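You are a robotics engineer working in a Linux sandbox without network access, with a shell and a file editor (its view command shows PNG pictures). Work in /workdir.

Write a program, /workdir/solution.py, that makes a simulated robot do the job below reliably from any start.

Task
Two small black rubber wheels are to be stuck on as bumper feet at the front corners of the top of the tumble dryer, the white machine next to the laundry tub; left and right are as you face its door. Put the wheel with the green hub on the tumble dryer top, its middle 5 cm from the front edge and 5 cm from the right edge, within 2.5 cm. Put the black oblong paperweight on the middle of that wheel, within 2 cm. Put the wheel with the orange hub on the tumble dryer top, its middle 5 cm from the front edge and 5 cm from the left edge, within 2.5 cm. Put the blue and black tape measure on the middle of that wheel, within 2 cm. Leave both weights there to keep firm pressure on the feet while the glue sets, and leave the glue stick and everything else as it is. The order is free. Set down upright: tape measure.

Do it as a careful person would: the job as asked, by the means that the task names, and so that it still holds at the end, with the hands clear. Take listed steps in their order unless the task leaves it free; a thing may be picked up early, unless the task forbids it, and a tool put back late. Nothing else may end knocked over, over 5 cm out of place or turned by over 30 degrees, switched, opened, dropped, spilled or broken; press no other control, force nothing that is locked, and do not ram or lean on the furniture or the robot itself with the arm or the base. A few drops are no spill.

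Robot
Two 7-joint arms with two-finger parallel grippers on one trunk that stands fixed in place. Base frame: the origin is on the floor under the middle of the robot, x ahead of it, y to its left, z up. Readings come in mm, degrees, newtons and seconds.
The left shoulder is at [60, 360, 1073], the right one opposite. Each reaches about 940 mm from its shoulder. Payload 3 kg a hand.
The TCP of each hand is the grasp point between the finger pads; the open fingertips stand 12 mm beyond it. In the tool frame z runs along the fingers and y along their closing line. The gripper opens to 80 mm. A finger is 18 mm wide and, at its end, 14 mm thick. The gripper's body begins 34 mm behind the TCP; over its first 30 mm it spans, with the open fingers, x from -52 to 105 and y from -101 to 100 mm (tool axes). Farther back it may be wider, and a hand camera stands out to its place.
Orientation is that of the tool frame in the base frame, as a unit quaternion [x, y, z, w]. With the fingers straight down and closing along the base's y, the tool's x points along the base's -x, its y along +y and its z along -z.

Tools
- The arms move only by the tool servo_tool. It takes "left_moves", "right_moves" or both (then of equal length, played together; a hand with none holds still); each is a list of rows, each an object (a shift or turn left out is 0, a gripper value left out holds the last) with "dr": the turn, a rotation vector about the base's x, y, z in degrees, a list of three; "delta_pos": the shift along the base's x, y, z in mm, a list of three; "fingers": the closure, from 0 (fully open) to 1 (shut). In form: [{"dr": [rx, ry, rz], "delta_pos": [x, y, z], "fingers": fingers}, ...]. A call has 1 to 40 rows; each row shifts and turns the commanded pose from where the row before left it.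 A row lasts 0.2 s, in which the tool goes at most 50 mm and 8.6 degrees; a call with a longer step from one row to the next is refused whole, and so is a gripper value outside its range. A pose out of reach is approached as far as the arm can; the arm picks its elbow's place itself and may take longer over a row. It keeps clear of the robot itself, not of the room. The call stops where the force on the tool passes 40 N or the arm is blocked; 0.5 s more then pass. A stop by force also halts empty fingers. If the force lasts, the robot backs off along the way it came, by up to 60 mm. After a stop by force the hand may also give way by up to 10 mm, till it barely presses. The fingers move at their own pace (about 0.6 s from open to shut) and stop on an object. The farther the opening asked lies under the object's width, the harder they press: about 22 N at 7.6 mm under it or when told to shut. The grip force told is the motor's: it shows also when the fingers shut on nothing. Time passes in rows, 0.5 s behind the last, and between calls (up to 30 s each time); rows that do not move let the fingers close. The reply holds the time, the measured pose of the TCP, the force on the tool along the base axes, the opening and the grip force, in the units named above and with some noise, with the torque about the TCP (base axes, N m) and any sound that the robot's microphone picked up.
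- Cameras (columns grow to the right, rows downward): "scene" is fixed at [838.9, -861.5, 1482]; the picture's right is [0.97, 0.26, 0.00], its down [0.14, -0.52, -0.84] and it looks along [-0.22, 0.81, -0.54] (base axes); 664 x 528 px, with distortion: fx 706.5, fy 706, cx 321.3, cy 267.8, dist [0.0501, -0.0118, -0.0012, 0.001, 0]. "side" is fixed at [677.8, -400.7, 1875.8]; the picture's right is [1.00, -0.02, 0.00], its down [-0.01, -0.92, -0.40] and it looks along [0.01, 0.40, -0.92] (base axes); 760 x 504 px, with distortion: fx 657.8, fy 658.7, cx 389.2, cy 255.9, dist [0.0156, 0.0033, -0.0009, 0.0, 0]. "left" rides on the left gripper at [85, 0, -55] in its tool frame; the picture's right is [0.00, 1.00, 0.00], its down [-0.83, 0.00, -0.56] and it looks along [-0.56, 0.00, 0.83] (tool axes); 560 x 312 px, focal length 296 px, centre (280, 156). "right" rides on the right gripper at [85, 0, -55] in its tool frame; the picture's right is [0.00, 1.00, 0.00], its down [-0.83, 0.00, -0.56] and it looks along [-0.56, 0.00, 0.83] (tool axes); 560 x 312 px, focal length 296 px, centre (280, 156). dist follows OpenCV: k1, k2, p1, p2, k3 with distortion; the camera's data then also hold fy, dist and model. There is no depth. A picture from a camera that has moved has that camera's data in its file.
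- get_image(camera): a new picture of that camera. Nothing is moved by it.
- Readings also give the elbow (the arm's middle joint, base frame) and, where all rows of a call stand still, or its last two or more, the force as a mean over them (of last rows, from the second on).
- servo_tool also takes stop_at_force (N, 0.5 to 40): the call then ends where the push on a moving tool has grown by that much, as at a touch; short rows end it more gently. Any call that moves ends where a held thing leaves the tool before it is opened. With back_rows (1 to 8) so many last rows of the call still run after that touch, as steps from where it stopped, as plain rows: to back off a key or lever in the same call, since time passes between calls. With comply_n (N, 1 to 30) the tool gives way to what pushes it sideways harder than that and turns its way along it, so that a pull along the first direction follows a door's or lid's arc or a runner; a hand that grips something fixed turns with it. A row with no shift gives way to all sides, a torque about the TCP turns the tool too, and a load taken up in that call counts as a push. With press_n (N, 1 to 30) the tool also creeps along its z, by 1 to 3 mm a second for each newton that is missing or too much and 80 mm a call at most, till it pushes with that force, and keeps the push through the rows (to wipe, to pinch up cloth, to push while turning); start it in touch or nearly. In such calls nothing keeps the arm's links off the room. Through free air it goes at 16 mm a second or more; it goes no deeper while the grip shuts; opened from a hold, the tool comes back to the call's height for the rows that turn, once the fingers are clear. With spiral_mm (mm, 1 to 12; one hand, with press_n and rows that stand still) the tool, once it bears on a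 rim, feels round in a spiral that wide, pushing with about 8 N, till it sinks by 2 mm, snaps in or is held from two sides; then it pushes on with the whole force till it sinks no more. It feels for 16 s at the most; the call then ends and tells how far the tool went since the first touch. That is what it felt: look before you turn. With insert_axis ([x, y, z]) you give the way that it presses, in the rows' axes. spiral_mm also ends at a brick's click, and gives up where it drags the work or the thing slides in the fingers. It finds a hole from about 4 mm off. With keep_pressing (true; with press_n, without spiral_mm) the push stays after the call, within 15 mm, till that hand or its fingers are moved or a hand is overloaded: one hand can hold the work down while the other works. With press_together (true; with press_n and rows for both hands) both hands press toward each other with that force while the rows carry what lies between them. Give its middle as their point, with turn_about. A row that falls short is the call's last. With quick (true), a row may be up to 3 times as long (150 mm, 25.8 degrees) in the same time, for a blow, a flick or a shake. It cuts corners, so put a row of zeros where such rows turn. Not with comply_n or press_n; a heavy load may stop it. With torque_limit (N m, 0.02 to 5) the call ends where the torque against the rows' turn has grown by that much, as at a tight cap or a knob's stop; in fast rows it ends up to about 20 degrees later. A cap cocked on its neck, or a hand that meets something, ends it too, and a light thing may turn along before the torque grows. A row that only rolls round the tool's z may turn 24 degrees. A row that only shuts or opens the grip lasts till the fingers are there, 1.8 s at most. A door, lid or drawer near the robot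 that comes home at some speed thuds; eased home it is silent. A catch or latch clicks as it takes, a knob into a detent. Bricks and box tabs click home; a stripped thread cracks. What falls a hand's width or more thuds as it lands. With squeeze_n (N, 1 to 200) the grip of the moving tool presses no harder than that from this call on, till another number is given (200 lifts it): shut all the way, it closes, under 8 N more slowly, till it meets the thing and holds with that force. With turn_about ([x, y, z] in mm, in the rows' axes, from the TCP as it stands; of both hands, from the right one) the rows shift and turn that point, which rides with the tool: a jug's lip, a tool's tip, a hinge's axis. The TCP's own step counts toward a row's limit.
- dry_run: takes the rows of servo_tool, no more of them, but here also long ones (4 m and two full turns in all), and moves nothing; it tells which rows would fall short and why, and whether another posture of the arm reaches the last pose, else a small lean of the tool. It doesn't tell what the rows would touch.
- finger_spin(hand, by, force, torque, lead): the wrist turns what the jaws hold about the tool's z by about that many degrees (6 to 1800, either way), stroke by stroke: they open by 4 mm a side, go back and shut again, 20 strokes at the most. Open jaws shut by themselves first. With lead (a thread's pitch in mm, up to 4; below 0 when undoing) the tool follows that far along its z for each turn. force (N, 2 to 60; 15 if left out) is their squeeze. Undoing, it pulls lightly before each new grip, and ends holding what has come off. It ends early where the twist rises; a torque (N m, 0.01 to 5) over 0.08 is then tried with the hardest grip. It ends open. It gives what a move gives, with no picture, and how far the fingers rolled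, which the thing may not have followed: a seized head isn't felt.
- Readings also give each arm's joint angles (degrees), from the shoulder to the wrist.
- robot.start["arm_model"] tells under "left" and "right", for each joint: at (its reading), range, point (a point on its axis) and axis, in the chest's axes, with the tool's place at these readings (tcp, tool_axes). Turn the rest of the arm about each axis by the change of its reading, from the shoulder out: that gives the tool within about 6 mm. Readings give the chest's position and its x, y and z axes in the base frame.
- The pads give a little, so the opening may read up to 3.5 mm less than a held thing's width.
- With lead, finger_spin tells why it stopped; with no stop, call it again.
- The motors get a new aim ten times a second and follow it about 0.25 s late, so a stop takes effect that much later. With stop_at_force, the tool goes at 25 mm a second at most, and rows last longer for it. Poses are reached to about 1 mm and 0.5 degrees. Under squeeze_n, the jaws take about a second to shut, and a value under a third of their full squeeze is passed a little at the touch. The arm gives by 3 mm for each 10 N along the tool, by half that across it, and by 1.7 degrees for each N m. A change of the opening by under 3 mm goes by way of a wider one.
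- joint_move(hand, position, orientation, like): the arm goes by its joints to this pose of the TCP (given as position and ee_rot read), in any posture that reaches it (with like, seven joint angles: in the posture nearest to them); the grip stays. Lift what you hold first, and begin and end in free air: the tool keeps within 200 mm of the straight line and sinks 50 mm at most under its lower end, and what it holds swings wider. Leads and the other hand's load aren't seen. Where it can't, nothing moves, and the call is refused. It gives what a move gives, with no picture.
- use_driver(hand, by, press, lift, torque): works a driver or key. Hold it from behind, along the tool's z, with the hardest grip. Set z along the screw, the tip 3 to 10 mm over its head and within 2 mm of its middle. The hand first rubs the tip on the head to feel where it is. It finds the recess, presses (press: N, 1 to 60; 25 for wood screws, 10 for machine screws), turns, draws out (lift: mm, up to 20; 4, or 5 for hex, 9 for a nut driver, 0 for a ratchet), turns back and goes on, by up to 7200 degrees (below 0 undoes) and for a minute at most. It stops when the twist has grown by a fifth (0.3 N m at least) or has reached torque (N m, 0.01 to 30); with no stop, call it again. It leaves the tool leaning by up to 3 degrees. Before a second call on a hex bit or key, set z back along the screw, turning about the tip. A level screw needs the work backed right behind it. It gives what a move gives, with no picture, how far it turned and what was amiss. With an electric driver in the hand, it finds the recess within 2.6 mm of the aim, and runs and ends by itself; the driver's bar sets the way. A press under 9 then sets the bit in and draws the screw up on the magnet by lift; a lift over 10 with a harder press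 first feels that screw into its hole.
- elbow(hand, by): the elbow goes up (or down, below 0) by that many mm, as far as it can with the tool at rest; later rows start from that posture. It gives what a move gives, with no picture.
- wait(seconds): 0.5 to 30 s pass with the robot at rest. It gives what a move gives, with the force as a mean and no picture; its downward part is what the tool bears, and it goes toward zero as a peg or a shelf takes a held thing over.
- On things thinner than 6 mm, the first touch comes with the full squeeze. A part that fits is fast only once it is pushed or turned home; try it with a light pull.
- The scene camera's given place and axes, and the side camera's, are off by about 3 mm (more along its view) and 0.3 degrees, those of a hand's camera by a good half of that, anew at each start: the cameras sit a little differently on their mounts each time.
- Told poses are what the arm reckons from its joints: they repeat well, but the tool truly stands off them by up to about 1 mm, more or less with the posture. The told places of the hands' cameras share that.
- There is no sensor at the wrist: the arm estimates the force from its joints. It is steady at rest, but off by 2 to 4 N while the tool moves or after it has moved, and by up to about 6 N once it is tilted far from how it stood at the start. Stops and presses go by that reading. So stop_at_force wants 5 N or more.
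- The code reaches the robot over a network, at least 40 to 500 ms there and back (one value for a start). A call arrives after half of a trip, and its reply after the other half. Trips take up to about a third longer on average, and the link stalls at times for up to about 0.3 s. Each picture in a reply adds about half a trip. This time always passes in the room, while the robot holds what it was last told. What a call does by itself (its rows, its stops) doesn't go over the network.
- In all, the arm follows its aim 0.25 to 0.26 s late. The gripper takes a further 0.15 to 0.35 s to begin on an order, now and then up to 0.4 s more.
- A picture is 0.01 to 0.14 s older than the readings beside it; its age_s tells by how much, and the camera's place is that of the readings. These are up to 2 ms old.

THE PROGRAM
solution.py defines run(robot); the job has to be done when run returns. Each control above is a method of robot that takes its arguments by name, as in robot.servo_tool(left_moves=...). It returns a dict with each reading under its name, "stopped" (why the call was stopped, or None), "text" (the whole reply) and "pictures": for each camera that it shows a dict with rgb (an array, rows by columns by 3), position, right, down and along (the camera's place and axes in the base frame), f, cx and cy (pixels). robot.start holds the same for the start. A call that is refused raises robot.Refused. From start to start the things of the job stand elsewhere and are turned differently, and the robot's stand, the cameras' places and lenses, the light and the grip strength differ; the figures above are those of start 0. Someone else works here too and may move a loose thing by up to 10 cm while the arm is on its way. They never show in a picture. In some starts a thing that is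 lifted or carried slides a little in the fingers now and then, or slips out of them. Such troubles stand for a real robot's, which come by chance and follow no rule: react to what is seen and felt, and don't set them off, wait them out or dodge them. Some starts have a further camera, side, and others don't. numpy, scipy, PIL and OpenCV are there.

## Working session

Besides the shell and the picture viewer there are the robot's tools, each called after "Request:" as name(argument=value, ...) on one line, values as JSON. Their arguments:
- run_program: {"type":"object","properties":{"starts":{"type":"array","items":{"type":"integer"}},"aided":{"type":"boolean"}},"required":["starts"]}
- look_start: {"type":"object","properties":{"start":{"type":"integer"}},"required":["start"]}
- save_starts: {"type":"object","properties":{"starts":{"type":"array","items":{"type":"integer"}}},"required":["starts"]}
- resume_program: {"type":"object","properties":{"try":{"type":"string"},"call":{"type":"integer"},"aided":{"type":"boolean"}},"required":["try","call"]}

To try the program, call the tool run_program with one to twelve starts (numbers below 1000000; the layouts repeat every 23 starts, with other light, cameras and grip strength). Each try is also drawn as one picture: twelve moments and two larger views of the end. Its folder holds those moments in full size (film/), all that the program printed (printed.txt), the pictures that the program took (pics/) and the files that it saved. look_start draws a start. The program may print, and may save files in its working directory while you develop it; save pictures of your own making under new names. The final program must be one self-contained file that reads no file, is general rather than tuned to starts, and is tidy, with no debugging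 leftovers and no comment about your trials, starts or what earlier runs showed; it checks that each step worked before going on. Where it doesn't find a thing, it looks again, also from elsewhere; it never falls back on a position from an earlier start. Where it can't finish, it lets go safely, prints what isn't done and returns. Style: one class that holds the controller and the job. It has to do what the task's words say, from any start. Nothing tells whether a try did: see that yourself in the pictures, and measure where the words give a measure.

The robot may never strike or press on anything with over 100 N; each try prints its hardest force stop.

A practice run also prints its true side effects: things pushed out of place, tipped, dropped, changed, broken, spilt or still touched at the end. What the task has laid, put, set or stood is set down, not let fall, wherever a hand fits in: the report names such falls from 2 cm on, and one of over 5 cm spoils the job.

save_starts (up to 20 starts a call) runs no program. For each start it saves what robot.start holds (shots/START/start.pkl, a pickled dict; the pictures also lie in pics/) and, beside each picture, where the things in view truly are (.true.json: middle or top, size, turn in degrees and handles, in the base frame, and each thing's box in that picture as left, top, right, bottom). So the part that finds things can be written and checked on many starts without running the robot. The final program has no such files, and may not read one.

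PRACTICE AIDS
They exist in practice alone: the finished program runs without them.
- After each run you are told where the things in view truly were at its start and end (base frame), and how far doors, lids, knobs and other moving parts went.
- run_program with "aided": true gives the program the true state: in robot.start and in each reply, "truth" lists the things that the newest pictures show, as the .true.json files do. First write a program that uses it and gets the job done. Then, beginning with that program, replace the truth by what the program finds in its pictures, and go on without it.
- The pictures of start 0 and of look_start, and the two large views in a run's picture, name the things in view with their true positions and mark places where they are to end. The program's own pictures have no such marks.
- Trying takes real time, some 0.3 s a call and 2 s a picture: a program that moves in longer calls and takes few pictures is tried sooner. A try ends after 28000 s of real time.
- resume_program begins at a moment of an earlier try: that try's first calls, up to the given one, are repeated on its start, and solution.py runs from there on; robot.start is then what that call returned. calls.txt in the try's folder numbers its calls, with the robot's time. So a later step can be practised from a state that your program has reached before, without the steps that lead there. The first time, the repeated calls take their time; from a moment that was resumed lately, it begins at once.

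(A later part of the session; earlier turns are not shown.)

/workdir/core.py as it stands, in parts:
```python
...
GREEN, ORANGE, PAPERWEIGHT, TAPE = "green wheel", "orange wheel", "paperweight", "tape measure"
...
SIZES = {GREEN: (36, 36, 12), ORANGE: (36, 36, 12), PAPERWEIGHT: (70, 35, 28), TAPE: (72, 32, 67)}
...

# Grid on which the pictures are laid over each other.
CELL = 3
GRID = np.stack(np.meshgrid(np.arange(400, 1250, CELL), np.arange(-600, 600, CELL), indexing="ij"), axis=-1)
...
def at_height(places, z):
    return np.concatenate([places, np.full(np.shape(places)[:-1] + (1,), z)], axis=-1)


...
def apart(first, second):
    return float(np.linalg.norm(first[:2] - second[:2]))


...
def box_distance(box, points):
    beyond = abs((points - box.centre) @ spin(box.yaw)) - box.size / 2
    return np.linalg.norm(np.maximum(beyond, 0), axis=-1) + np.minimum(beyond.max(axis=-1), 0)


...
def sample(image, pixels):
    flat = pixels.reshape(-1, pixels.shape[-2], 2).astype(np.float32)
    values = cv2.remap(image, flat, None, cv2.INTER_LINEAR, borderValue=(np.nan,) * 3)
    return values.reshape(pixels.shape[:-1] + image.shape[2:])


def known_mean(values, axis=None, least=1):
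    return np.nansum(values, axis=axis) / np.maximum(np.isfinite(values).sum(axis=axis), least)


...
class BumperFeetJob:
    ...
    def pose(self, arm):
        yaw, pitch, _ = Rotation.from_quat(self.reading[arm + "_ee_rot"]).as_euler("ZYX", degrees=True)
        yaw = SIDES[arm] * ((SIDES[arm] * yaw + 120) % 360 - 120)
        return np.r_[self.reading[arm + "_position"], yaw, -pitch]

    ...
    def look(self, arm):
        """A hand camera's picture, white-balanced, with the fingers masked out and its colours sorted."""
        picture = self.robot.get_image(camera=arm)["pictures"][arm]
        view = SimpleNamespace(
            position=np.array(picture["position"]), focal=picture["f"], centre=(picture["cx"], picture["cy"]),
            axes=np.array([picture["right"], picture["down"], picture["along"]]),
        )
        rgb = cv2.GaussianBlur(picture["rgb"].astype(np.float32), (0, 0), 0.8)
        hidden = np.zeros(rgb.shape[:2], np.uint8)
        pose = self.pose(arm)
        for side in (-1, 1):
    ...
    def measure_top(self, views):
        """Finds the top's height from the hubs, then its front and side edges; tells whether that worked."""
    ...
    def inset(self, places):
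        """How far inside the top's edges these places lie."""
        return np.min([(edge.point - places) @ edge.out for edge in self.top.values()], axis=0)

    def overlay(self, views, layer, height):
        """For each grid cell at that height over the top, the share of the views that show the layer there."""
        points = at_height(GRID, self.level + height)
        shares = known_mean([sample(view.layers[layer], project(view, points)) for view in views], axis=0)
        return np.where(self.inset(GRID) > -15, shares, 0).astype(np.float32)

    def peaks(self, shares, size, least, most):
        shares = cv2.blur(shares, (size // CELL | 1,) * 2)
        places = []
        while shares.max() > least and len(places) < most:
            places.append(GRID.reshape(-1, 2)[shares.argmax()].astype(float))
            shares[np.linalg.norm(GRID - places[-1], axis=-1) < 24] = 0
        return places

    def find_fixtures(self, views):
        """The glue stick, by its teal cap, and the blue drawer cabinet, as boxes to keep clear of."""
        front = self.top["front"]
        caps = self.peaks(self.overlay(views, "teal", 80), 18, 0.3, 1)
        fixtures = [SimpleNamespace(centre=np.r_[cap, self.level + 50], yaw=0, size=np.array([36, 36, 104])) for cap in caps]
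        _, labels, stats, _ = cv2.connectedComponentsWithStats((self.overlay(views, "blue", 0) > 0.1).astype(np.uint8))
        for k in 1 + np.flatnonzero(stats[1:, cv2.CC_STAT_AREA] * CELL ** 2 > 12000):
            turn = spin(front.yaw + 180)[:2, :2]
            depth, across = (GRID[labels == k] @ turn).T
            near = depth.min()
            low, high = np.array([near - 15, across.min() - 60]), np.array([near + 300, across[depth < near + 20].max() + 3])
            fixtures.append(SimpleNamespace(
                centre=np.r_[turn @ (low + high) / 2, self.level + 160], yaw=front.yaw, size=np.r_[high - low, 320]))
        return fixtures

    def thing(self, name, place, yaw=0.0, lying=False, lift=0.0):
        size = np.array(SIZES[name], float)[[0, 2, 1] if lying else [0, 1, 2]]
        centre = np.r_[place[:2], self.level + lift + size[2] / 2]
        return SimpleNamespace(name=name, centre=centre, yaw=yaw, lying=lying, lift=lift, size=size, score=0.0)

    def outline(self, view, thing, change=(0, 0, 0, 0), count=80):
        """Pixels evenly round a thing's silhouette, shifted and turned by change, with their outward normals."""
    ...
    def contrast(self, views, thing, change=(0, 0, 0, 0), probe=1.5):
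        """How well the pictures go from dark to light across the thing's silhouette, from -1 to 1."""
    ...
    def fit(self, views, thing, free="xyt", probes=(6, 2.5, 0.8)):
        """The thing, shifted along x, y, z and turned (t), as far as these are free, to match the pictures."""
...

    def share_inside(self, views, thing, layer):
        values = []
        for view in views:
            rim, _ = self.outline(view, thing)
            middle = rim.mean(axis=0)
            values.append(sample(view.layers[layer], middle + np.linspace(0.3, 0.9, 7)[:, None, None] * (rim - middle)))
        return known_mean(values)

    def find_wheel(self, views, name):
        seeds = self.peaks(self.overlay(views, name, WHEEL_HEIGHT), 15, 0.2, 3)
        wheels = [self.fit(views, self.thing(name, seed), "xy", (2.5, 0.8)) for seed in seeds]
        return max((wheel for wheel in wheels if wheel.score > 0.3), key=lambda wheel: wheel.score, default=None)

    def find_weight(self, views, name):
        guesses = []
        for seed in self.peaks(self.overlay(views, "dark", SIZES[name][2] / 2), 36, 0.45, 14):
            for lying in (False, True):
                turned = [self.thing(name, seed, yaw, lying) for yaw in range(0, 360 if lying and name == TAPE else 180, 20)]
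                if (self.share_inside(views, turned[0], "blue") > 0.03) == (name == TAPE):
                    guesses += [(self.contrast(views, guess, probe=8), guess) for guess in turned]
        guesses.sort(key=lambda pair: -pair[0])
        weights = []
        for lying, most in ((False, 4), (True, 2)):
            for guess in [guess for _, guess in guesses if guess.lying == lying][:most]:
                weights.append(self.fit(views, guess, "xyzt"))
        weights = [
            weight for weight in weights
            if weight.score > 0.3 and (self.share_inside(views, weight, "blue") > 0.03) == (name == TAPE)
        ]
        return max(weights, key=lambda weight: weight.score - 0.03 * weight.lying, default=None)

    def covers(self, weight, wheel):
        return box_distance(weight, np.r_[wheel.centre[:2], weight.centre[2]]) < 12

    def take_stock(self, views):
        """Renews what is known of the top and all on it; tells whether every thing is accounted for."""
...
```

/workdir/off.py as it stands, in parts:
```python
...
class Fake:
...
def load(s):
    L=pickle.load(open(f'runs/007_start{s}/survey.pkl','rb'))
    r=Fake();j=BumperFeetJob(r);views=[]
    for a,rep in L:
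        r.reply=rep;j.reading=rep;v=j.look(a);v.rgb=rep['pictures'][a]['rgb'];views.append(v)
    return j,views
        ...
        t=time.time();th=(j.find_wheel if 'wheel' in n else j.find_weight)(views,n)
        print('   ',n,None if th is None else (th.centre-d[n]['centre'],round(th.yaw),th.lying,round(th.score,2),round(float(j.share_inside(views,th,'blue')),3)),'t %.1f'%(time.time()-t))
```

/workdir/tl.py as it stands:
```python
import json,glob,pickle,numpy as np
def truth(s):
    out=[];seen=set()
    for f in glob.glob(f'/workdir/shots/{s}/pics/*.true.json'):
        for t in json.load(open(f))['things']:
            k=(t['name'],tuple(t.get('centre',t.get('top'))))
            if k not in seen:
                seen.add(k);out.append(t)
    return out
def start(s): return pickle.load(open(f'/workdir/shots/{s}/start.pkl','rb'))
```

```bash
cd /workdir && for s in 0 4 22; do echo == $s; cut -c1-260 runs/008_start$s/dev.txt | sed 's/array//g'; done
```

```text
== 0
[10 13s] survey level 852.5 gr[735 -86] y0  s0.61 or[712  24] y0  s0.63 pa[ 913 -251] y179  s0.53 ta[778 101] y179  s0.51
[10 13s] MOVE green wheel right cost 1.6 [735 -86 866  10   0] -> [[665, -287, 0]]
[13 19s]   recheck green wheel (([0.4, 1.7, 0. ]), 0.0, 0.54)
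[17 30s]   gripped 34.8 [ 7.345e+02 -8.660e+01  8.644e+02  1.000e+01  1.000e-01] q [29.0, 45.8, -9.1, 81.5, 8.5, 53.2, -172.5]
[20 35s]   move failed carry green wheel stopped in row 15 (right hand): the held thing left the tool; the commanded pose is now the measured one {'right': ([-0.2,  2.7, -1.8,  0.5, -0.1])} [[20.4, 23.5, -14.0, 113.8, 8.6, 43.7, -179.2]]
[20 35s] PRINT The green wheel slipped out of the fingers.
[20 35s]   let go None
[32 48s] survey level 850.3 gr[ 680 -222] y0  s0.56 or[712  24] y0  s0.65 pa[ 913 -251] y0  s0.47 ta[779 101] y179  s0.57
[32 48s] MOVE green wheel right cost 0.7 [ 680 -222  864    0    0] -> [[665, -287, 0]]
[35 54s]   recheck green wheel (([-0.1,  0.9,  0. ]), 0.0, 0.59)
[39 64s]   gripped 34.8 [ 6.801e+02 -2.219e+02  8.643e+02 -1.000e-01  0.000e+00] q [24.1, 31.0, -12.2, 107.9, 9.1, 42.1, -173.2]
[43 72s]   touched [ 6.651e+02 -2.867e+02  8.638e+02  0.000e+00  1.000e-01] [-0.1, 1.0, 0.6] 34.8 q [19.8, 27.5, -13.2, 114.1, 9.3, 39.3, -179.1]
[45 74s]   let go -0.5
[57 86s] survey level 850.2 gr[ 665 -284] y0  s0.58 or[712  24] y0  s0.65 pa[ 913 -251] y0  s0.47 ta[779 101] y179  s0.58
[57 86s] MOVE orange wheel left cost 4.3 [712  24 866  10  10] -> [[665, 210, 0]]
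[60 92s]   recheck orange wheel (([0.3, 0.2, 0. ]), 0.0, 0.66)
[64 102s]   gripped 34.8 [713.1  23.4 865.8   9.9   9.9] q [25.5, 43.0, 3.2, 87.9, -12.2, 41.9, -133.9]
[68 112s]   touched [6.651e+02 2.086e+02 8.688e+02 2.000e-01 1.030e+01] [0.0, 1.3, 0.1] 34.5 q [9.3, 25.8, 4.7, 118.7, -10.1, 26.0, -157.7]
[70 113s]   let go 2.9
[82 125s] survey level 850.5 gr[ 665 -284] y0  s0.58 or[664 208] y0  s0.65 pa[ 914 -252] y179  s0.47 ta[779 101] y179  s0.57
[82 125s] MOVE tape measure left cost 2.5 [779 101 894  -1   5] -> [[663, 128, 0], [664, 208, 0]]
[85 131s]   recheck tape measure (([0.6, 0.7, 0. ]), 0.4, 0.53)
[88 141s]   gripped 31.9 [ 7.788e+02  1.014e+02  8.944e+02 -1.000e-01  5.000e+00] q [15.7, 47.8, 6.2, 74.0, -7.6, 53.8, -156.2]
[92 144s]   recheck orange wheel (([-0.4,  1.1,  0. ]), 0.0, 0.66)
[94 150s]   touched [ 6.638e+02  2.103e+02  9.065e+02 -1.000e-01  5.000e+00] [0.3, 0.8, -1.8] 31.9 q [8.6, 22.6, 5.7, 115.1, -5.4, 37.7, -162.2]
[96 152s]   let go 12.5
[108 162s] survey level 850.5 gr[ 665 -285] y0  s0.58 or[664 209] y0  s0.66 pa[ 914 -251] y0  s0.48 ta[664 210] y179 ^ s0.49
[108 162s] MOVE paperweight right cost 11.3 [ 914 -251  869    1   40] -> [[665, -205, -50], [665, -285, -50]]
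[111 167s]   recheck paperweight (([ 1.1, -0.9,  0. ]), -1.0, 0.54)
[114 175s]   gripped 35.0 [ 9.142e+02 -2.520e+02  8.696e+02 -7.000e-01  4.030e+01] q [16.0, 61.1, -12.2, 70.1, 5.3, 10.0, -170.2]
[118 181s]   recheck green wheel (([2.9, 0.3, 0. ]), 0.0, 0.49)
[120 187s]   touched [ 668.6 -284.8  881.7  -49.9   39.8] [0.3, 0.4, -1.2] 35.0 q [75.1, 49.9, -62.1, 125.5, 13.5, 16.1, -114.5]
[122 188s]   let go 12.0
[134 200s] survey level 850.5 gr[ 668 -284] y0  s0.49 or[664 209] y0  s0.66 pa[ 669 -283] y129 ^ s0.55 ta[664 210] y179 ^ s0.49
[134 200s] PRINT Both feet are in place and weighted.
== 4
[10 13s] survey level 849.2 gr[737 -69] y0  s0.61 or[731 110] y0  s0.60 pa[919  -9] y0  s0.61 ta[848 241] y178  s0.46
[10 13s] MOVE orange wheel left cost 1.3 [731 110 863 -10   0] -> [[619, 263, 0]]
[13 20s]   recheck orange wheel (([-1.6,  0.8,  0. ]), 0.0, 0.66)
[17 30s]   gripped 34.2 [ 7.285e+02  1.120e+02  8.647e+02 -9.900e+00  2.000e-01] q [29.0, 43.1, -10.7, 86.4, 9.1, 51.2, -174.5]
[21 40s]   touched [6.181e+02 2.632e+02 8.651e+02 0.000e+00 2.000e-01] [-1.3, 0.4, 0.8] 34.2 q [24.4, 21.6, -14.4, 124.0, 9.2, 35.2, -176.5]
[23 42s]   let go 0.3
[35 53s] survey level 850.6 gr[737 -69] y0  s0.59 or[620 266] y0  s0.56 pa[919  -9] y0  s0.61 ta[847 240] y178  s0.46
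[35 53s] MOVE green wheel right cost 1.6 [737 -69 865  10   0] -> [[619, -236, 0]]
[38 59s]   recheck green wheel (([0.3, 1.2, 0. ]), 0.0, 0.6)
[42 69s] PRINT The fingers did not close on the green wheel.
[43 71s]   let go None
[55 84s] survey level 850.3 gr[657 -19] y0  s0.54 or[620 266] y0  s0.56 pa[919  -9] y0  s0.62 ta[847 241] y178  s0.46
[55 84s] MOVE green wheel right cost 1.6 [657 -19 864  20   0] -> [[649, -67, 16], [619, -236, 0]]
[58 91s]   recheck green wheel (([-0.7,  1.4,  0. ]), 0.0, 0.62)
[62 102s]   gripped 34.5 [656.4 -17.4 864.5  20.1   0. ] q [30.8, 38.3, -1.1, 94.1, 1.1, 47.5, -170.9]
[67 113s]   touched [ 6.190e+02 -2.368e+02  8.643e+02  1.000e-01  1.000e-01] [-0.6, 0.0, 0.2] 34.5 q [19.4, 22.0, -6.9, 122.7, 4.4, 35.4, -170.8]
[69 114s]   let go 0.8
[81 127s] survey level 850.3 gr[ 620 -235] y0  s0.56 or[620 265] y0  s0.55 pa[919  -9] y0  s0.63 ta[852 252] y169 L s0.32
[81 127s] MOVE tape measure left cost 104.8 [852 252 868 -10  10] -> [[809, 233, 0]]
[81 127s] PRINT Stopped: -0.2124999999999999 is not a number from 0 to 1
[81 127s]   let go None
[81 127s] PRINT Not in place: tape measure, paperweight
== 22
[10 13s] survey level 849.7 gr[ 910 -116] y0  s0.69 or[895  -1] y0  s0.69 pa[ 916 -234] y0  s0.63 ta[817  85] y178  s0.56
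[10 13s] MOVE green wheel right cost 14.8 [ 910 -116  867  -10   35] -> [[666, -287, -50]]
[13 20s]   recheck green wheel (([-0.7,  0.4,  0. ]), 0.0, 0.65)
[17 31s]   gripped 34.6 [ 909.7 -116.3  866.1  -10.1   34.7] q [20.1, 70.4, -5.7, 46.9, -20.8, 33.9, -135.8]
[21 42s]   touched [ 664.9 -286.   866.4  -49.9   34.9] [0.3, -0.8, -0.7] 34.6 q [45.7, 29.9, -36.9, 123.0, -40.9, 21.3, -78.1]
[23 44s]   let go 0.2
[35 55s] survey level 850.2 gr[ 665 -284] y0  s0.69 or[895  -1] y0  s0.68 pa[ 916 -234] y179  s0.64 ta[817  85] y178  s0.54
[35 55s] MOVE paperweight right cost 11.5 [ 916 -234  869    0   40] -> [[665, -204, -50], [665, -284, -50]]
[38 62s]   recheck paperweight (([-0.3,  0.1,  0. ]), 0.3, 0.52)
[39 67s]   move failed pick paperweight None {'right': ([0.2, 0.2, 5.1, 0.4, 0.2])} [[159.2, -72.7, -129.5, 62.5, -86.6, 34.3, -130.1]]
[39 67s] PRINT The hand did not get down to the paperweight.
[39 67s]   let go None
[40 70s]   move failed withdraw None {'right': ([ 0.8,  0.3, -5.3, -0.4, -0.1])} [[147.1, -54.4, -125.7, 87.8, -85.8, 33.5, -120.8]]
[52 81s] survey level 850.2 gr[ 665 -284] y0  s0.69 or[895  -1] y0  s0.68 pa[ 959 -278] y178  s0.64 ta[817  85] y178  s0.54
[52 81s] MOVE tape measure left cost 19.5 [817  85 894  -1  15] -> [[856, 180, 0]]
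[55 91s]   recheck tape measure (([0.2, 1.1, 0. ]), 0.6, 0.47)
[58 101s]   gripped 32.0 [ 8.175e+02  8.580e+01  8.930e+02 -7.000e-01  1.480e+01] q [29.9, 52.9, -13.7, 69.5, 7.8, 44.8, -162.6]
[62 109s]   touched [8.558e+02 1.798e+02 8.935e+02 4.000e-01 1.530e+01] [0.1, -0.1, -0.7] 32.0 q [21.7, 54.8, -13.0, 66.0, 9.2, 45.4, -169.8]
[64 111s]   let go 0.6
[76 123s] survey level 850.2 gr[ 665 -284] y0  s0.69 or[895  -1] y0  s0.69 pa[ 959 -279] y177  s0.65 ta[855 181] y0  s0.53
[76 123s] MOVE orange wheel right cost 13.7 [895  -1 867  20  45] -> [[666, 211, 10]]
[79 129s]   recheck orange wheel (([-2.5,  0.6,  0. ]), 0.0, 0.67)
[80 132s]   move failed pick orange wheel None {'right': ([-31.9, -12.7,  32.5,   0. ,   0.2])} [[163.7, -98.8, -87.1, 65.4, -125.1, 50.4, -141.6]]
[80 132s] PRINT The hand did not get down to the orange wheel.
[80 132s]   let go None
[92 143s] survey level 850.2 gr[ 665 -284] y0  s0.68 or[895  -1] y0  s0.64 pa[ 959 -278] y179  s0.57 ta[860 192] y163 L s0.30
[92 143s] MOVE paperweight right cost 13.7 [ 959 -278  869   -1   40] -> [[665, -204, -50], [665, -284, -50]]
[95 150s]   recheck paperweight (([-0.2, -0.5,  0. ]), -1.2, 0.52)
[98 160s]   gripped 34.6 [ 959.4 -278.1  869.2   -2.3   40.1] q [162.0, -94.6, -98.6, 39.1, -107.6, 45.4, -146.3]
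[102 166s]   recheck green wheel (([1.7, 0.4, 0. ]), 0.0, 0.66)
[104 172s]   touched [ 666.8 -283.5  881.3  -50.1   40.2] [0.9, -3.0, -0.5] 34.6 q [127.3, -67.9, -100.7, 120.4, -111.9, 88.6, -60.0]
[106 174s]   let go 12.2
[118 186s] survey level 850.2 gr[ 667 -284] y0  s0.66 or[895  -1] y0  s0.68 pa[ 667 -282] y129 ^ s0.57 ta[855 180] y0  s0.53
[118 186s] MOVE orange wheel right cost 14.5 [895  -1 867  30  45] -> [[666, 211, 10]]
[121 192s]   recheck orange wheel (([-2.8,  0.7,  0. ]), 0.0, 0.66)
[122 196s]   move failed pick orange wheel None {'right': ([-26.1, -16.8,  31.2,  -0.3,   0.2])} [[163.5, -97.6, -89.8, 62.6, -113.6, 43.9, -155.9]]
[122 196s] PRINT The hand did not get down to the orange wheel.
[122 196s]   let go None
[134 208s] survey level 850.2 gr[ 667 -284] y0  s0.66 or[895  -1] y0  s0.68 pa[ 667 -282] y130 ^ s0.57 ta[855 181] y0  s0.53
[134 208s] MOVE orange wheel left cost 14.8 [895  -1 867 -20  45] -> [[776, 70, 11], [666, 211, 50]]
[137 214s]   recheck orange wheel (([1.2, 0.2, 0. ]), 0.0, 0.61)
[141 224s]   gripped 34.3 [896.   -2.1 868.4 -20.3  45.1] q [27.2, 77.0, -8.1, 42.1, 6.4, 16.3, -176.9]
[146 236s]   touched [665.7 210.2 867.8  50.5  45.1] [3.8, -0.5, 3.9] 34.3 q [85.1, 62.6, -65.1, 119.8, 22.1, 23.2, -110.0]
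[148 238s]   let go -0.8
[160 250s] survey level 851.2 gr[ 667 -284] y0  s0.66 or[666 211] y0  s0.59 pa[ 666 -282] y129 ^ s0.57 ta[855 180] y0  s0.50
[160 250s] MOVE tape measure left cost 3.9 [855 180 895   0  15] -> [[665, 131, 0], [666, 211, 0]]
[163 256s]   recheck tape measure (([0.8, 2.2, 0. ]), -0.7, 0.43)
[166 265s]   gripped 32.0 [ 8.558e+02  1.822e+02  8.948e+02 -5.000e-01  1.490e+01] q [163.7, -67.7, -126.5, 62.4, -60.5, 59.3, -144.4]
[170 270s]   recheck orange wheel (([-0. , -0.6,  0. ]), 0.0, 0.61)
[172 276s]   touched [6.657e+02 2.100e+02 9.071e+02 4.000e-01 1.490e+01] [0.8, -0.9, -0.5] 32.0 q [134.5, -42.3, -116.5, 116.8, -64.4, 43.5, -124.0]
[174 277s]   let go 12.3
[186 287s] survey level 851.2 gr[ 667 -284] y0  s0.66 or[666 211] y0  s0.61 pa[ 667 -282] y130 ^ s0.56 ta[666 212] y0 ^ s0.45
[186 287s] PRINT Both feet are in place and weighted.
```

```bash
cd /workdir && cat > lg.py <<'EOF'
import pickle,sys,time,glob,numpy as np,cv2
from core import *
from off import Fake,tr
np.set_printoptions(precision=1,suppress=True,linewidth=200)
def log(run):
    L=pickle.load(open(f'/workdir/runs/{run}/log.pkl','rb'))
    for tag,name,k,e in L:
        if name=='get_image':
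            for p in e['pictures'].values(): p['rgb']=cv2.imdecode(p['rgb'],1)
    return L
def view(j,entry):
    tag,name,k,e=entry;j.robot.reply=e;j.reading=e;v=j.look(k['camera']);v.rgb=e['pictures'][k['camera']]['rgb'];v.arm=k['camera'];v.entry=e;return v
def surveys(L):
    out=[];cur=[]
    for i,x in enumerate(L):
        if x[0]=='survey':
            if x[1]=='get_image': cur.append(i)
        elif cur: out.append(cur);cur=[]
    return out+([cur] if cur else [])
def job(L):
    j=BumperFeetJob(Fake());j.measure_top([view(j,L[i]) for i in surveys(L)[0]]);return j
def truths(L,idx,name):
    r=[]
    for i in idx:
        r+=[t for t in L[i][3].get('truth',[]) if t['name']==name]
    return r
def show(ims,out,cols=3,sc=1):
    ims=[cv2.resize(i,None,fx=sc,fy=sc,interpolation=cv2.INTER_AREA) for i in ims]
    while len(ims)%cols: ims.append(ims[0]*0)
    cv2.imwrite(out,np.vstack([np.hstack(ims[i:i+cols]) for i in range(0,len(ims),cols)]))
def draw(j,v,things=(),text='',gamma=1):
    im=((v.rgb[:,:,::-1]/255.)**gamma*255).astype(np.uint8).copy()
    for t in things:
        if t:
            for x,y in j.outline(v,t)[0][::2]: cv2.circle(im,(int(round(x)),int(round(y))),0,(0,255,255),-1)
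    cv2.putText(im,text,(5,18),0,0.55,(0,0,255),1);return im
EOF
cat > d2.py <<'EOF'
from lg import *
L=log('008_start4');j=job(L);j.level=850.3
idx=surveys(L)[-1];V=[view(j,L[i]) for i in idx]
print(j.peaks(j.overlay(V,'dark',33),36,0.45,14))
t=j.fit(V,j.thing(TAPE,np.array([847,241.])),'xyzt');print(t,[round(float(j.contrast([v],t)),2) for v in V],j.share_inside(V,t,'blue'))
w=j.find_weight(V,TAPE);print(w)
o=(j.overlay(V,'dark',33)*255).astype(np.uint8)[::-1,::-1]
ims=[draw(j,v,[t]) for v in V]+[cv2.cvtColor((np.nan_to_num(v.layers['dark'],nan=.5)*255).astype(np.uint8),8) for v in V]+[cv2.cvtColor(cv2.resize(o,(560,312)),8)]
show(ims,'v/a.png',4,.8)
EOF
python3 d2.py
```

```text
[array([832., 243.]), array([862., 249.]), array([985., 309.]), array([1009.,  309.]), array([ 883., -285.]), array([961., 309.]), array([ 859., -285.]), array([ 907., -285.]), array([919., -15.]), array([1093., -141.]), array([1069., -141.]), array([898.,  -3.]), array([937., 309.]), array([1045., -144.])]
namespace(name='tape measure', centre=array([848.3, 242.3, 879.5]), yaw=np.float64(0.23887045576520927), lying=False, lift=0.0, size=array([72., 32., 67.]), score=np.float64(0.4927792503720238)) [0.4, 0.59, 0.52, 0.58, 0.32, 0.0] 0.21841281031108364
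namespace(name='tape measure', centre=array([850.8, 250.1, 869.5]), yaw=np.float64(346.83458318834795), lying=True, lift=0.0, size=array([72., 67., 32.]), score=np.float64(0.33353030606635714))
```

View /workdir/v/a.png

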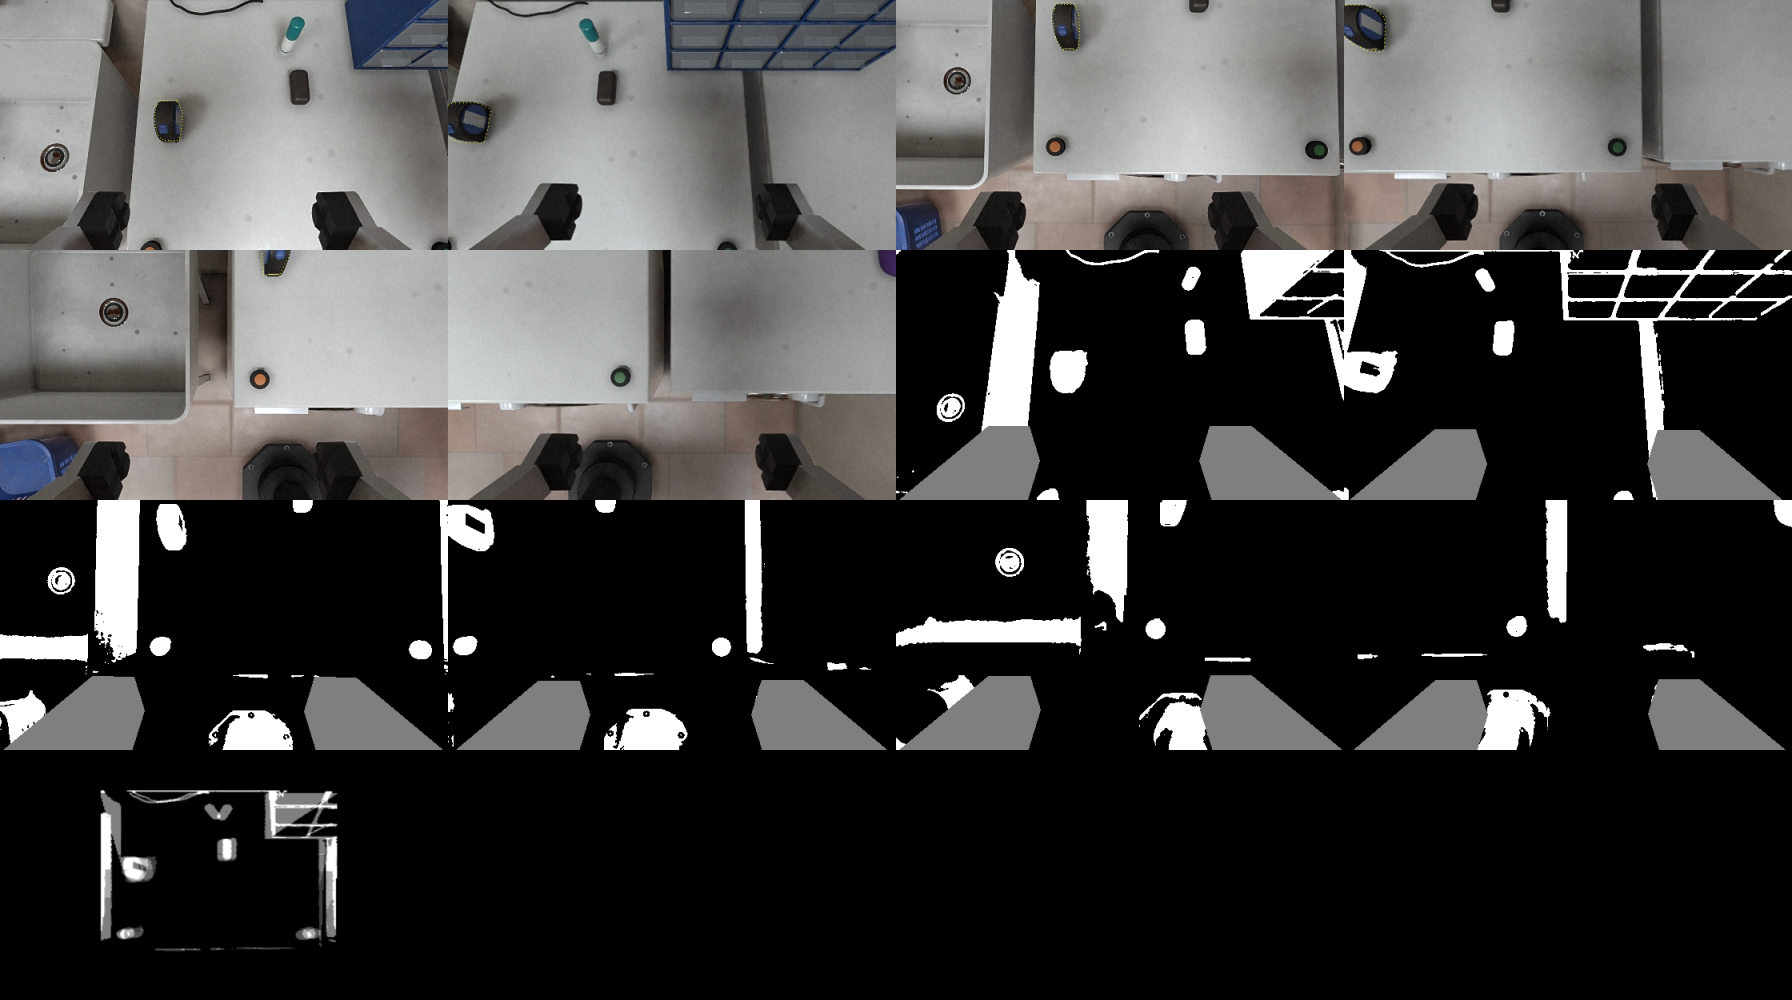

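```bash
cd /workdir && cat > d3.py <<'EOF'
from lg import *
ims=[]
for run in ('008_start0','008_start22','008_start19'):
    L=log(run);j=job(L);j.level=850.3
    for i,x in enumerate(L):
        if x[1]=='get_image' and x[0].split()[0] in('gripped','carry','down') and ('wheel' not in x[0] or len(ims)<2):
            v=view(j,x);n=x[0].split(' ',1)[1]
            T=truths(L,[i],'toy wheel' if 'wheel' in n else n);p=j.pose(v.arm)
            th=[]
            if T:
                t=min(T,key=lambda t:apart(np.array(t['centre']),p));q=j.thing(n,np.array(t['centre'],float),t['yaw']);q.centre=np.array(t['centre'],float);th=[q]
            ims.append(draw(j,v,th,f'{run[9:]} {i} {x[0]} tilt {p[4]:.0f}',.7))
show(ims[:24],'v/a.png',4,.85)
EOF
python3 d3.py
```

```text
(no output)
```

View /workdir/v/a.png

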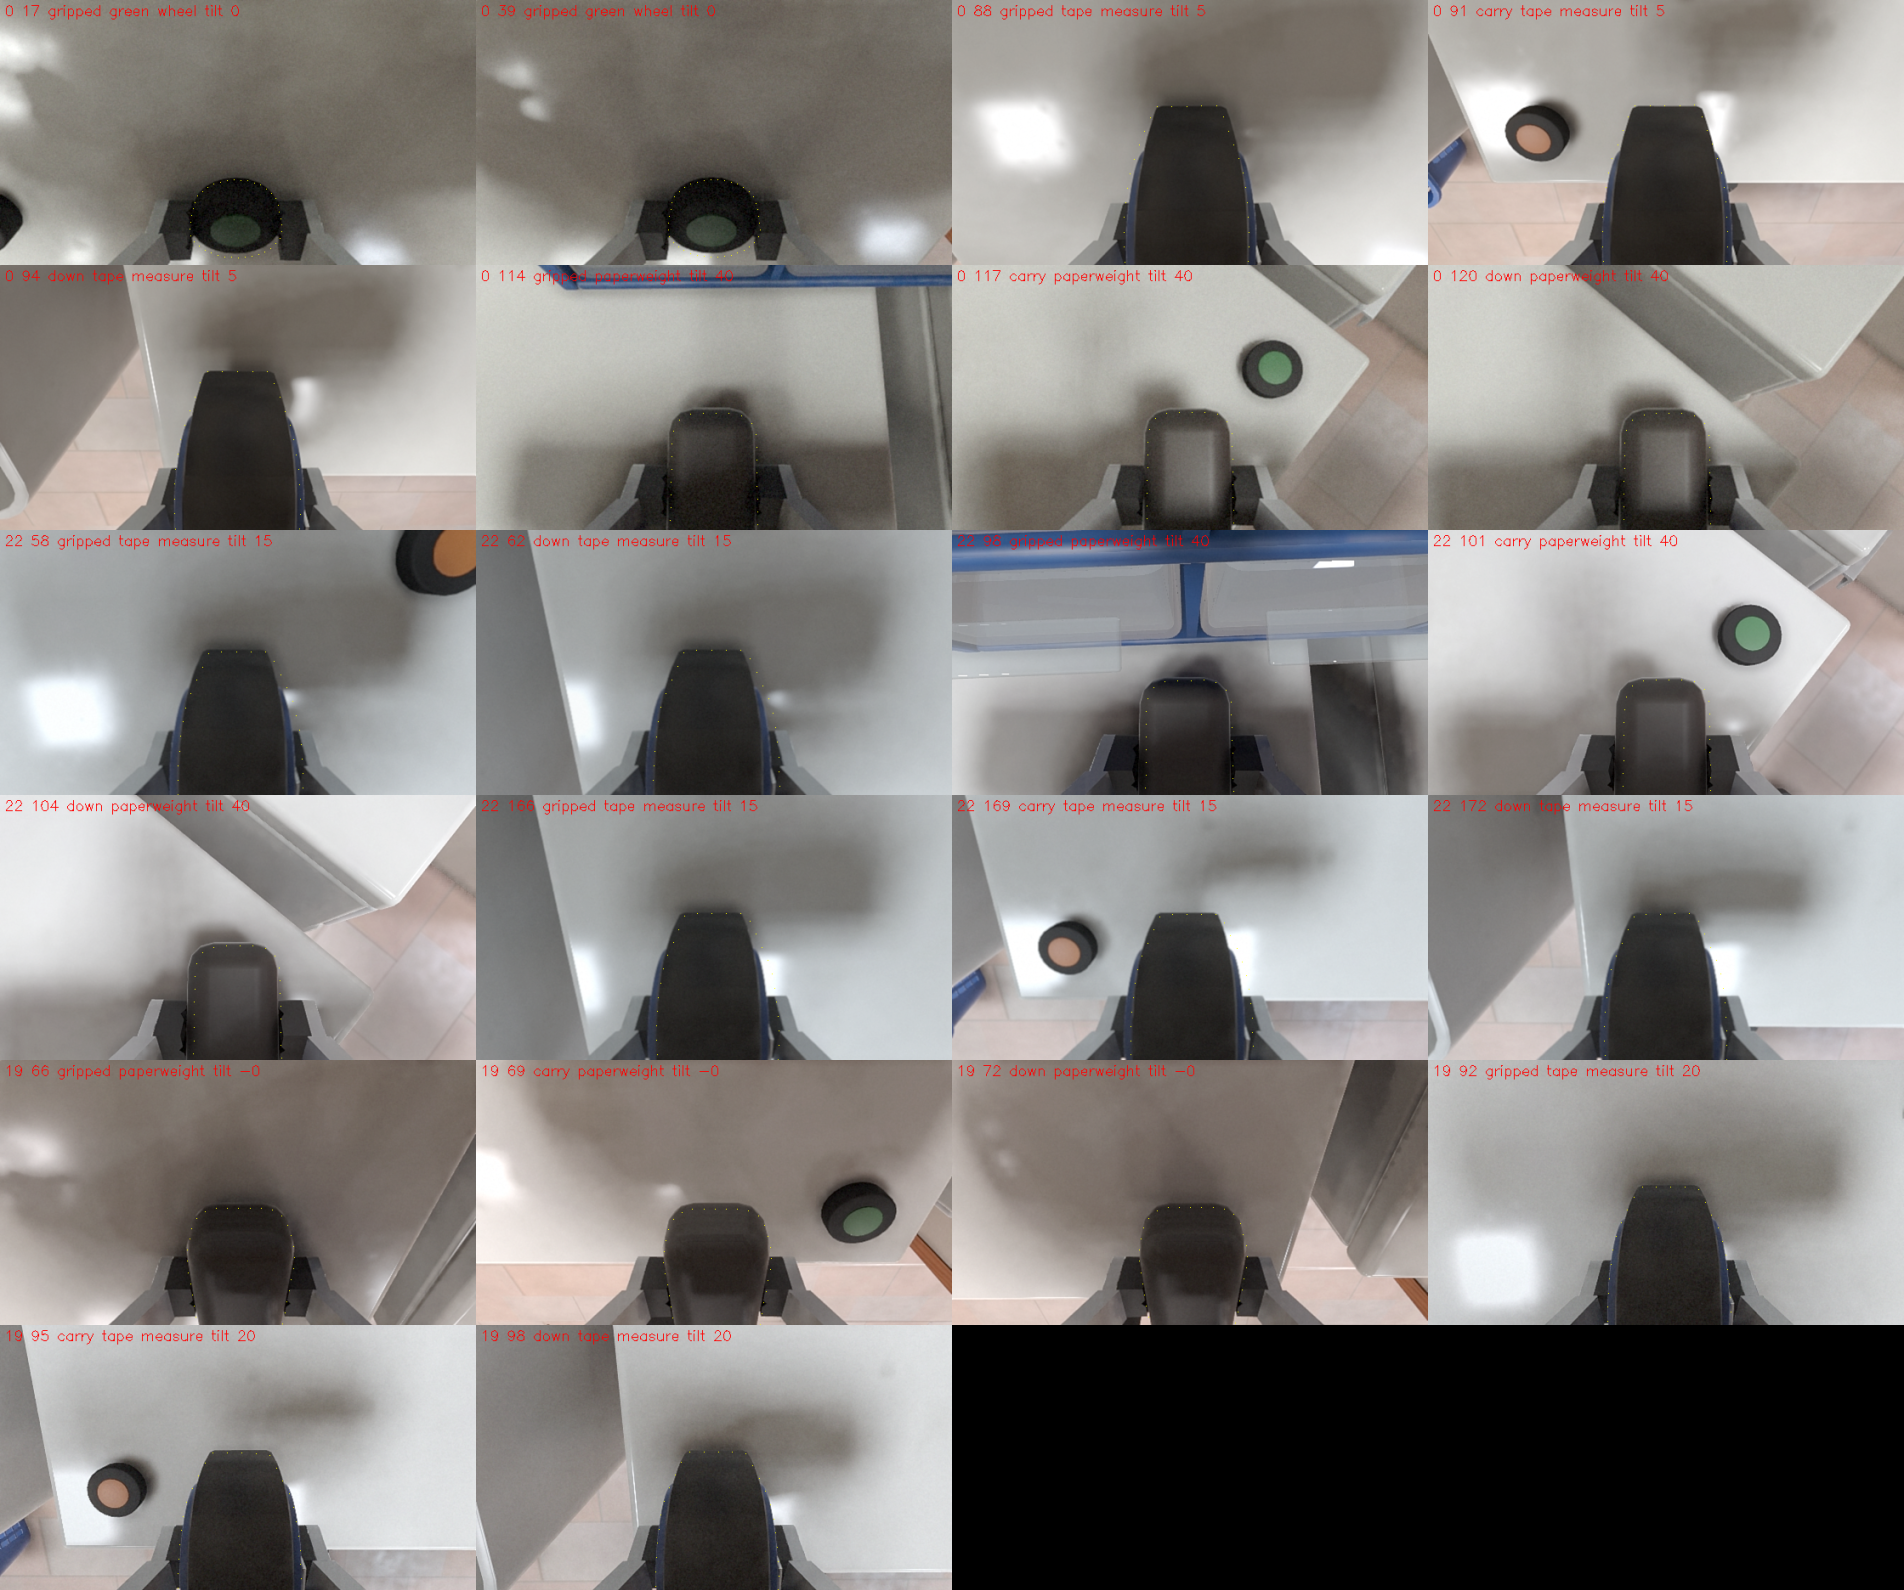

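```bash
cd /workdir && grep -E "let go|PRINT" runs/008_start19/dev.txt; python3 - <<'EOF'
s=open('core.py').read()
def rep(a,b):
    global s
    assert s.count(a)==1,(s.count(a),a)
    s=s.replace(a,b)
def between(a,b,new):
    global s
    i=s.index(a);k=s.index(b,i);s=s[:i]+new+s[k:]
rep("np.where(self.inset(GRID) > -15, shares, 0)","np.where(self.inset(GRID) > 0, shares, 0)")
between("    def peaks(self","    def find_fixtures",'''    def peaks(self, shares, blur, least, most):
        shares = cv2.GaussianBlur(shares, (0, 0), blur / CELL)
        places = []
        while shares.max() > least and len(places) < most:
            places.append(GRID.reshape(-1, 2)[shares.argmax()].astype(float))
            shares[np.linalg.norm(GRID - places[-1], axis=-1) < 24] = 0
        return places

''')
rep('"teal", 80), 18, 0.3, 1)','"teal", 80), 6, 0.3, 1)')
rep("WHEEL_HEIGHT), 15, 0.2, 3)","WHEEL_HEIGHT), 5, 0.2, 3)")
between("    def share_inside","    def find_wheel",'''    def right_colour(self, views, weight):
        """Whether there is blue within the outline just if this is to be the tape measure."""
        blue = []
        for view in views:
            rim, _ = self.outline(view, weight)
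            middle = rim.mean(axis=0)
            blue.append(sample(view.layers["blue"], middle + np.linspace(0.3, 0.9, 7)[:, None, None] * (rim - middle)))
        return (known_mean(blue) > 0.03) == (weight.name == TAPE)

''')
between("    def find_weight","    def covers",'''    def find_weight(self, views, name):
        """Tries the weight's shape, standing and lying on its side, at each dark patch on the top."""
        dark = self.overlay(views, "dark", SIZES[name][2] / 2)
        for box in self.fixtures:
            dark[box_distance(box, at_height(GRID, box.centre[2])) < 0] = 0
        guesses = [self.things[name]] if name in self.things else []
        for seed, lying in itertools.product(self.peaks(dark, 14, 0.4, 12), (False, True)):
            turned = [self.thing(name, seed, yaw, lying) for yaw in range(0, 360 if lying and name == TAPE else 180, 20)]
            if self.right_colour(views, turned[0]):
                guesses.append(max(turned, key=lambda guess: self.contrast(views, guess, probe=10)))
        rough = sorted((self.fit(views, guess, "xyt", (10, 5)) for guess in guesses), key=lambda guess: -guess.score)
        weights = [self.fit(views, guess, "xyzt", (4, 2, 0.8)) for guess in rough[:4]]
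        weights = [weight for weight in weights if weight.score > 0.3 and self.right_colour(views, weight)]
        return max(weights, key=lambda weight: weight.score - 0.03 * weight.lying, default=None)

''')
open('core.py','w').write(s)
EOF
cat > reg.py <<'EOF'
from lg import *
import os
def one(run):
    L=log(run);j=BumperFeetJob(Fake());out=[]
    for idx in surveys(L):
        V=[view(j,L[i]) for i in idx];t=time.time()
        if COLD and j.things: j.things={n:x for n,x in j.things.items() if 'wheel' in n}
        ok=j.take_stock(V);j.level=850.3;line=''
        for n in SIZES:
            th=j.things.get(n);T=truths(L,idx,'toy wheel' if 'wheel' in n else n)
            if not th: line+=f' {n[:2]} MISSING';continue
            if not T: line+=f' {n[:2]} ?';continue
            e=min(apart(np.array(q['centre']),th.centre) for q in T)
            line+=f' {n[:2]} {e:.0f}/{th.score:.2f}'+'L'*th.lying+'!!'*int(e>6 and e<100)
        out.append(f'{run} {idx[0]}'+line+f' t{time.time()-t:.1f}')
    return out
COLD=True
if __name__=='__main__':
    from multiprocessing import Pool
    runs=sorted(os.path.basename(r) for a in sys.argv[1:] for r in glob.glob('runs/'+a))
    with Pool(2) as p:
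        for o in p.imap(one,runs): print('\n'.join(o))
EOF
OMP_NUM_THREADS=1 python3 reg.py '008*'; sed -i "s/,round(float(j.share_inside(views,th,'blue')),3)//" off.py;  python3 off.py 2>&1 | sed 's/np.float64//g; s/array//g; s/000000000[0-9]*//g' | grep -v wheel | cut -c1-110
```

```text
[23 41s]   let go 0.5
[48 83s]   let go -1.6
[74 119s]   let go 12.1
[100 159s]   let go 12.2
[112 171s] PRINT Both feet are in place and weighted.
008_start0 2 gr 1/0.61 or 1/0.63 pa 3/0.53 ta 2/0.51 t3.0
008_start0 24 gr 0/0.56 or 1/0.65 pa 3/0.47 ta 2/0.57 t2.5
008_start0 49 gr 3/0.58 or 1/0.65 pa 3/0.47 ta 2/0.58 t2.3
008_start0 74 gr 3/0.58 or 0/0.65 pa 2/0.47 ta 2/0.58 t2.3
008_start0 100 gr 3/0.58 or 0/0.65 pa 3/0.47 ta 1/0.49 t2.4
008_start0 126 gr 2/0.58 or 0/0.65 pa 2/0.55 ta 1/0.49 t2.3
008_start19 2 gr 2/0.63 or 1/0.66 pa 1/0.58 ta 1/0.48 t2.8
008_start19 27 gr 2/0.63 or 2/0.61 pa 1/0.58 ta 2/0.46 t2.1
008_start19 52 gr 1/0.66 or 2/0.61 pa 0/0.58 ta 1/0.45 t2.1
008_start19 78 gr 1/0.66 or 2/0.61 pa 1/0.52 ta 1/0.45 t2.1
008_start19 104 gr 1/0.66 or 2/0.61 pa 1/0.53 ta 1/0.43 t1.9
008_start22 2 gr 2/0.69 or 2/0.69 pa 2/0.63 ta 1/0.56 t2.8
008_start22 27 gr 2/0.69 or 2/0.68 pa 2/0.64 ta 1/0.54 t2.2
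008_start22 44 gr 2/0.69 or 2/0.68 pa 2/0.64 ta 1/0.54 t2.2
008_start22 68 gr 2/0.69 or 2/0.69 pa 1/0.65 ta 1/0.53 t2.4
008_start22 84 gr 2/0.68 or 2/0.64 pa 2/0.57 ta 1/0.50 t2.3
008_start22 110 gr 2/0.68 or 2/0.68 pa 1/0.57 ta 0/0.53 t2.1
008_start22 126 gr 2/0.68 or 2/0.68 pa 1/0.57 ta 1/0.52 t2.2
008_start22 152 gr 2/0.68 or 2/0.62 pa 2/0.57 ta 1/0.52 t2.2
008_start22 178 gr 2/0.68 or 3/0.62 pa 1/0.56 ta 2/0.46 t2.4
008_start4 2 gr 3/0.61 or 3/0.60 pa 3/0.61 ta 3/0.46 t2.5
008_start4 27 gr 3/0.60 or 2/0.56 pa 3/0.61 ta 2/0.46 t2.1
008_start4 47 gr 3/0.54 or 3/0.56 pa 3/0.62 ta 3/0.46 t1.9
008_start4 73 gr 4/0.56 or 2/0.55 pa 2/0.63 ta 3/0.47 t1.9
2 True level 851.4 t 0.4 [([-3.3, -2.9]), ([-3.3,  1.8])] [(180.0), (90.0), (269.5)]
    fix [151.   -1.   51.4] [ 36  36 104] 133.0 17.0
    fix [ 251.5 -250.   161.4] [315. 222. 320.] 94. -139.
    paperweight (([1. , 1.3, 3.8]), 0, False, (0.64)) t 0.7
    tape measure (([ 2.2, -0.1, -2.3]), 0, False, (0.64)) t 0.7
4 True level 848.7 t 0.4 [([-0.6,  3. ]), ([-5. ,  1.1])] [(179.5), (89.5), (271.0)]
    fix [153.    2.   48.7] [ 36  36 104] 135.0 20.0
    fix [ 255.6 -245.   158.7] [315.  215.8 320. ] 98.13295502068058 -137.08292258512205
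    paperweight (([ 2.5,  1.7, -0.7]), 0, False, (0.62)) t 0.4
    tape measure (([ 4.8,  5.2, -6.9]), 0, False, (0.52)) t 1.0
9 True level 853.3 t 0.4 [([-0.3, -1.1]), ([-0.3,  6.3])] [(180.0), (89.5), (270.0)]
    fix [114.    1.   53.3] [ 36  36 104] 96.0 19.0
    fix [ 253.5 -245.   163.3] [315. 216. 320.] 96.0 -137.
    paperweight (([ 1.4,  0.9, -0.8]), 1, False, (0.64)) t 0.5
    tape measure None t 0.9
14 True level 856.7 t 0.3 [([-0.8, -7.1]), ([-0.8,  5.7])] [(180.0), (89.5), (270.5)]
    fix [162.   -1.   56.7] [ 36  36 104] 144.0 17.0
    fix [ 253.5 -242.5  166.7] [315. 213. 320.] 96.0 -136.
    paperweight (([-0.1,  0.6,  6.5]), 0, False, (0.6)) t 0.4
    tape measure (([-0.6, -1.5,  3.7]), -1, False, (0.51)) t 0.9
17 True level 852.4 t 0.3 [([-3.9,  1.8]), ([-8.2,  3.2])] [(179.5), (90.0), (270.5)]
    fix [35.   1.  52.4] [ 36  36 104] 17.0 19.0
    paperweight (([0.1, 1.1, 2.5]), 0, False, (0.66)) t 0.7
    tape measure (([-0.2,  1.7,  4. ]), 0, False, (0.67)) t 0.8
18 True level 853.0 t 0.3 [([-4.7, -3.7]), ([-4.7,  6.3])] [(180.0), (90.0), (270.0)]
    fix [ 248.5 -244.5  163. ] [315. 213. 320.] 91. -138.
    paperweight (([-0.9,  3.3,  4.6]), 0, False, (0.56)) t 0.6
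    tape measure (([-0.4, -0.6,  1.5]), 1, False, (0.51)) t 0.9
21 True level 851.8 t 0.3 [([-2.1, -1.9]), ([-2.1,  4.7])] [(180.0), (90.0), (269.5)]
    fix [115.    1.   51.8] [ 36  36 104] 97.0 19.0
    fix [ 254.5 -249.5  161.8] [315. 219. 320.] 97.0 -140.0
    paperweight (([1.1, 1.4, 1.7]), 0, False, (0.65)) t 0.6
    tape measure (([2.1, 0.6, 0.6]), -1, False, (0.64)) t 0.8
35 True level 851.9 t 0.4 [([-1.8, -1.3]), ([-1.8,  2.1])] [(180.0), (89.5), (270.0)]
    fix [108.    1.   51.9] [ 36  36 104] 90.0 19.0
    fix [ 256.5 -248.   161.9] [315. 216. 320.] 99.0 -140.
    paperweight (([1.5, 0.1, 2.5]), 0, False, (0.65)) t 0.4
    tape measure (([ 1.1, -0.3,  1.7]), 181, False, (0.49)) t 1.0
53 True level 851.0 t 0.4 [([-8.6, -0.8]), ([-8.6,  2.6])] [(180.0), (90.0), (270.5)]
    fix [ 8.  0. 51.] [ 36  36 104] -10.0 18.0
    paperweight (([-0.5, -0.5, -1. ]), 0, False, (0.63)) t 0.6
    tape measure (([-1.4,  0.8,  1.5]), -1, False, (0.63)) t 0.7
56 False level 846.6 t 0.4 
```

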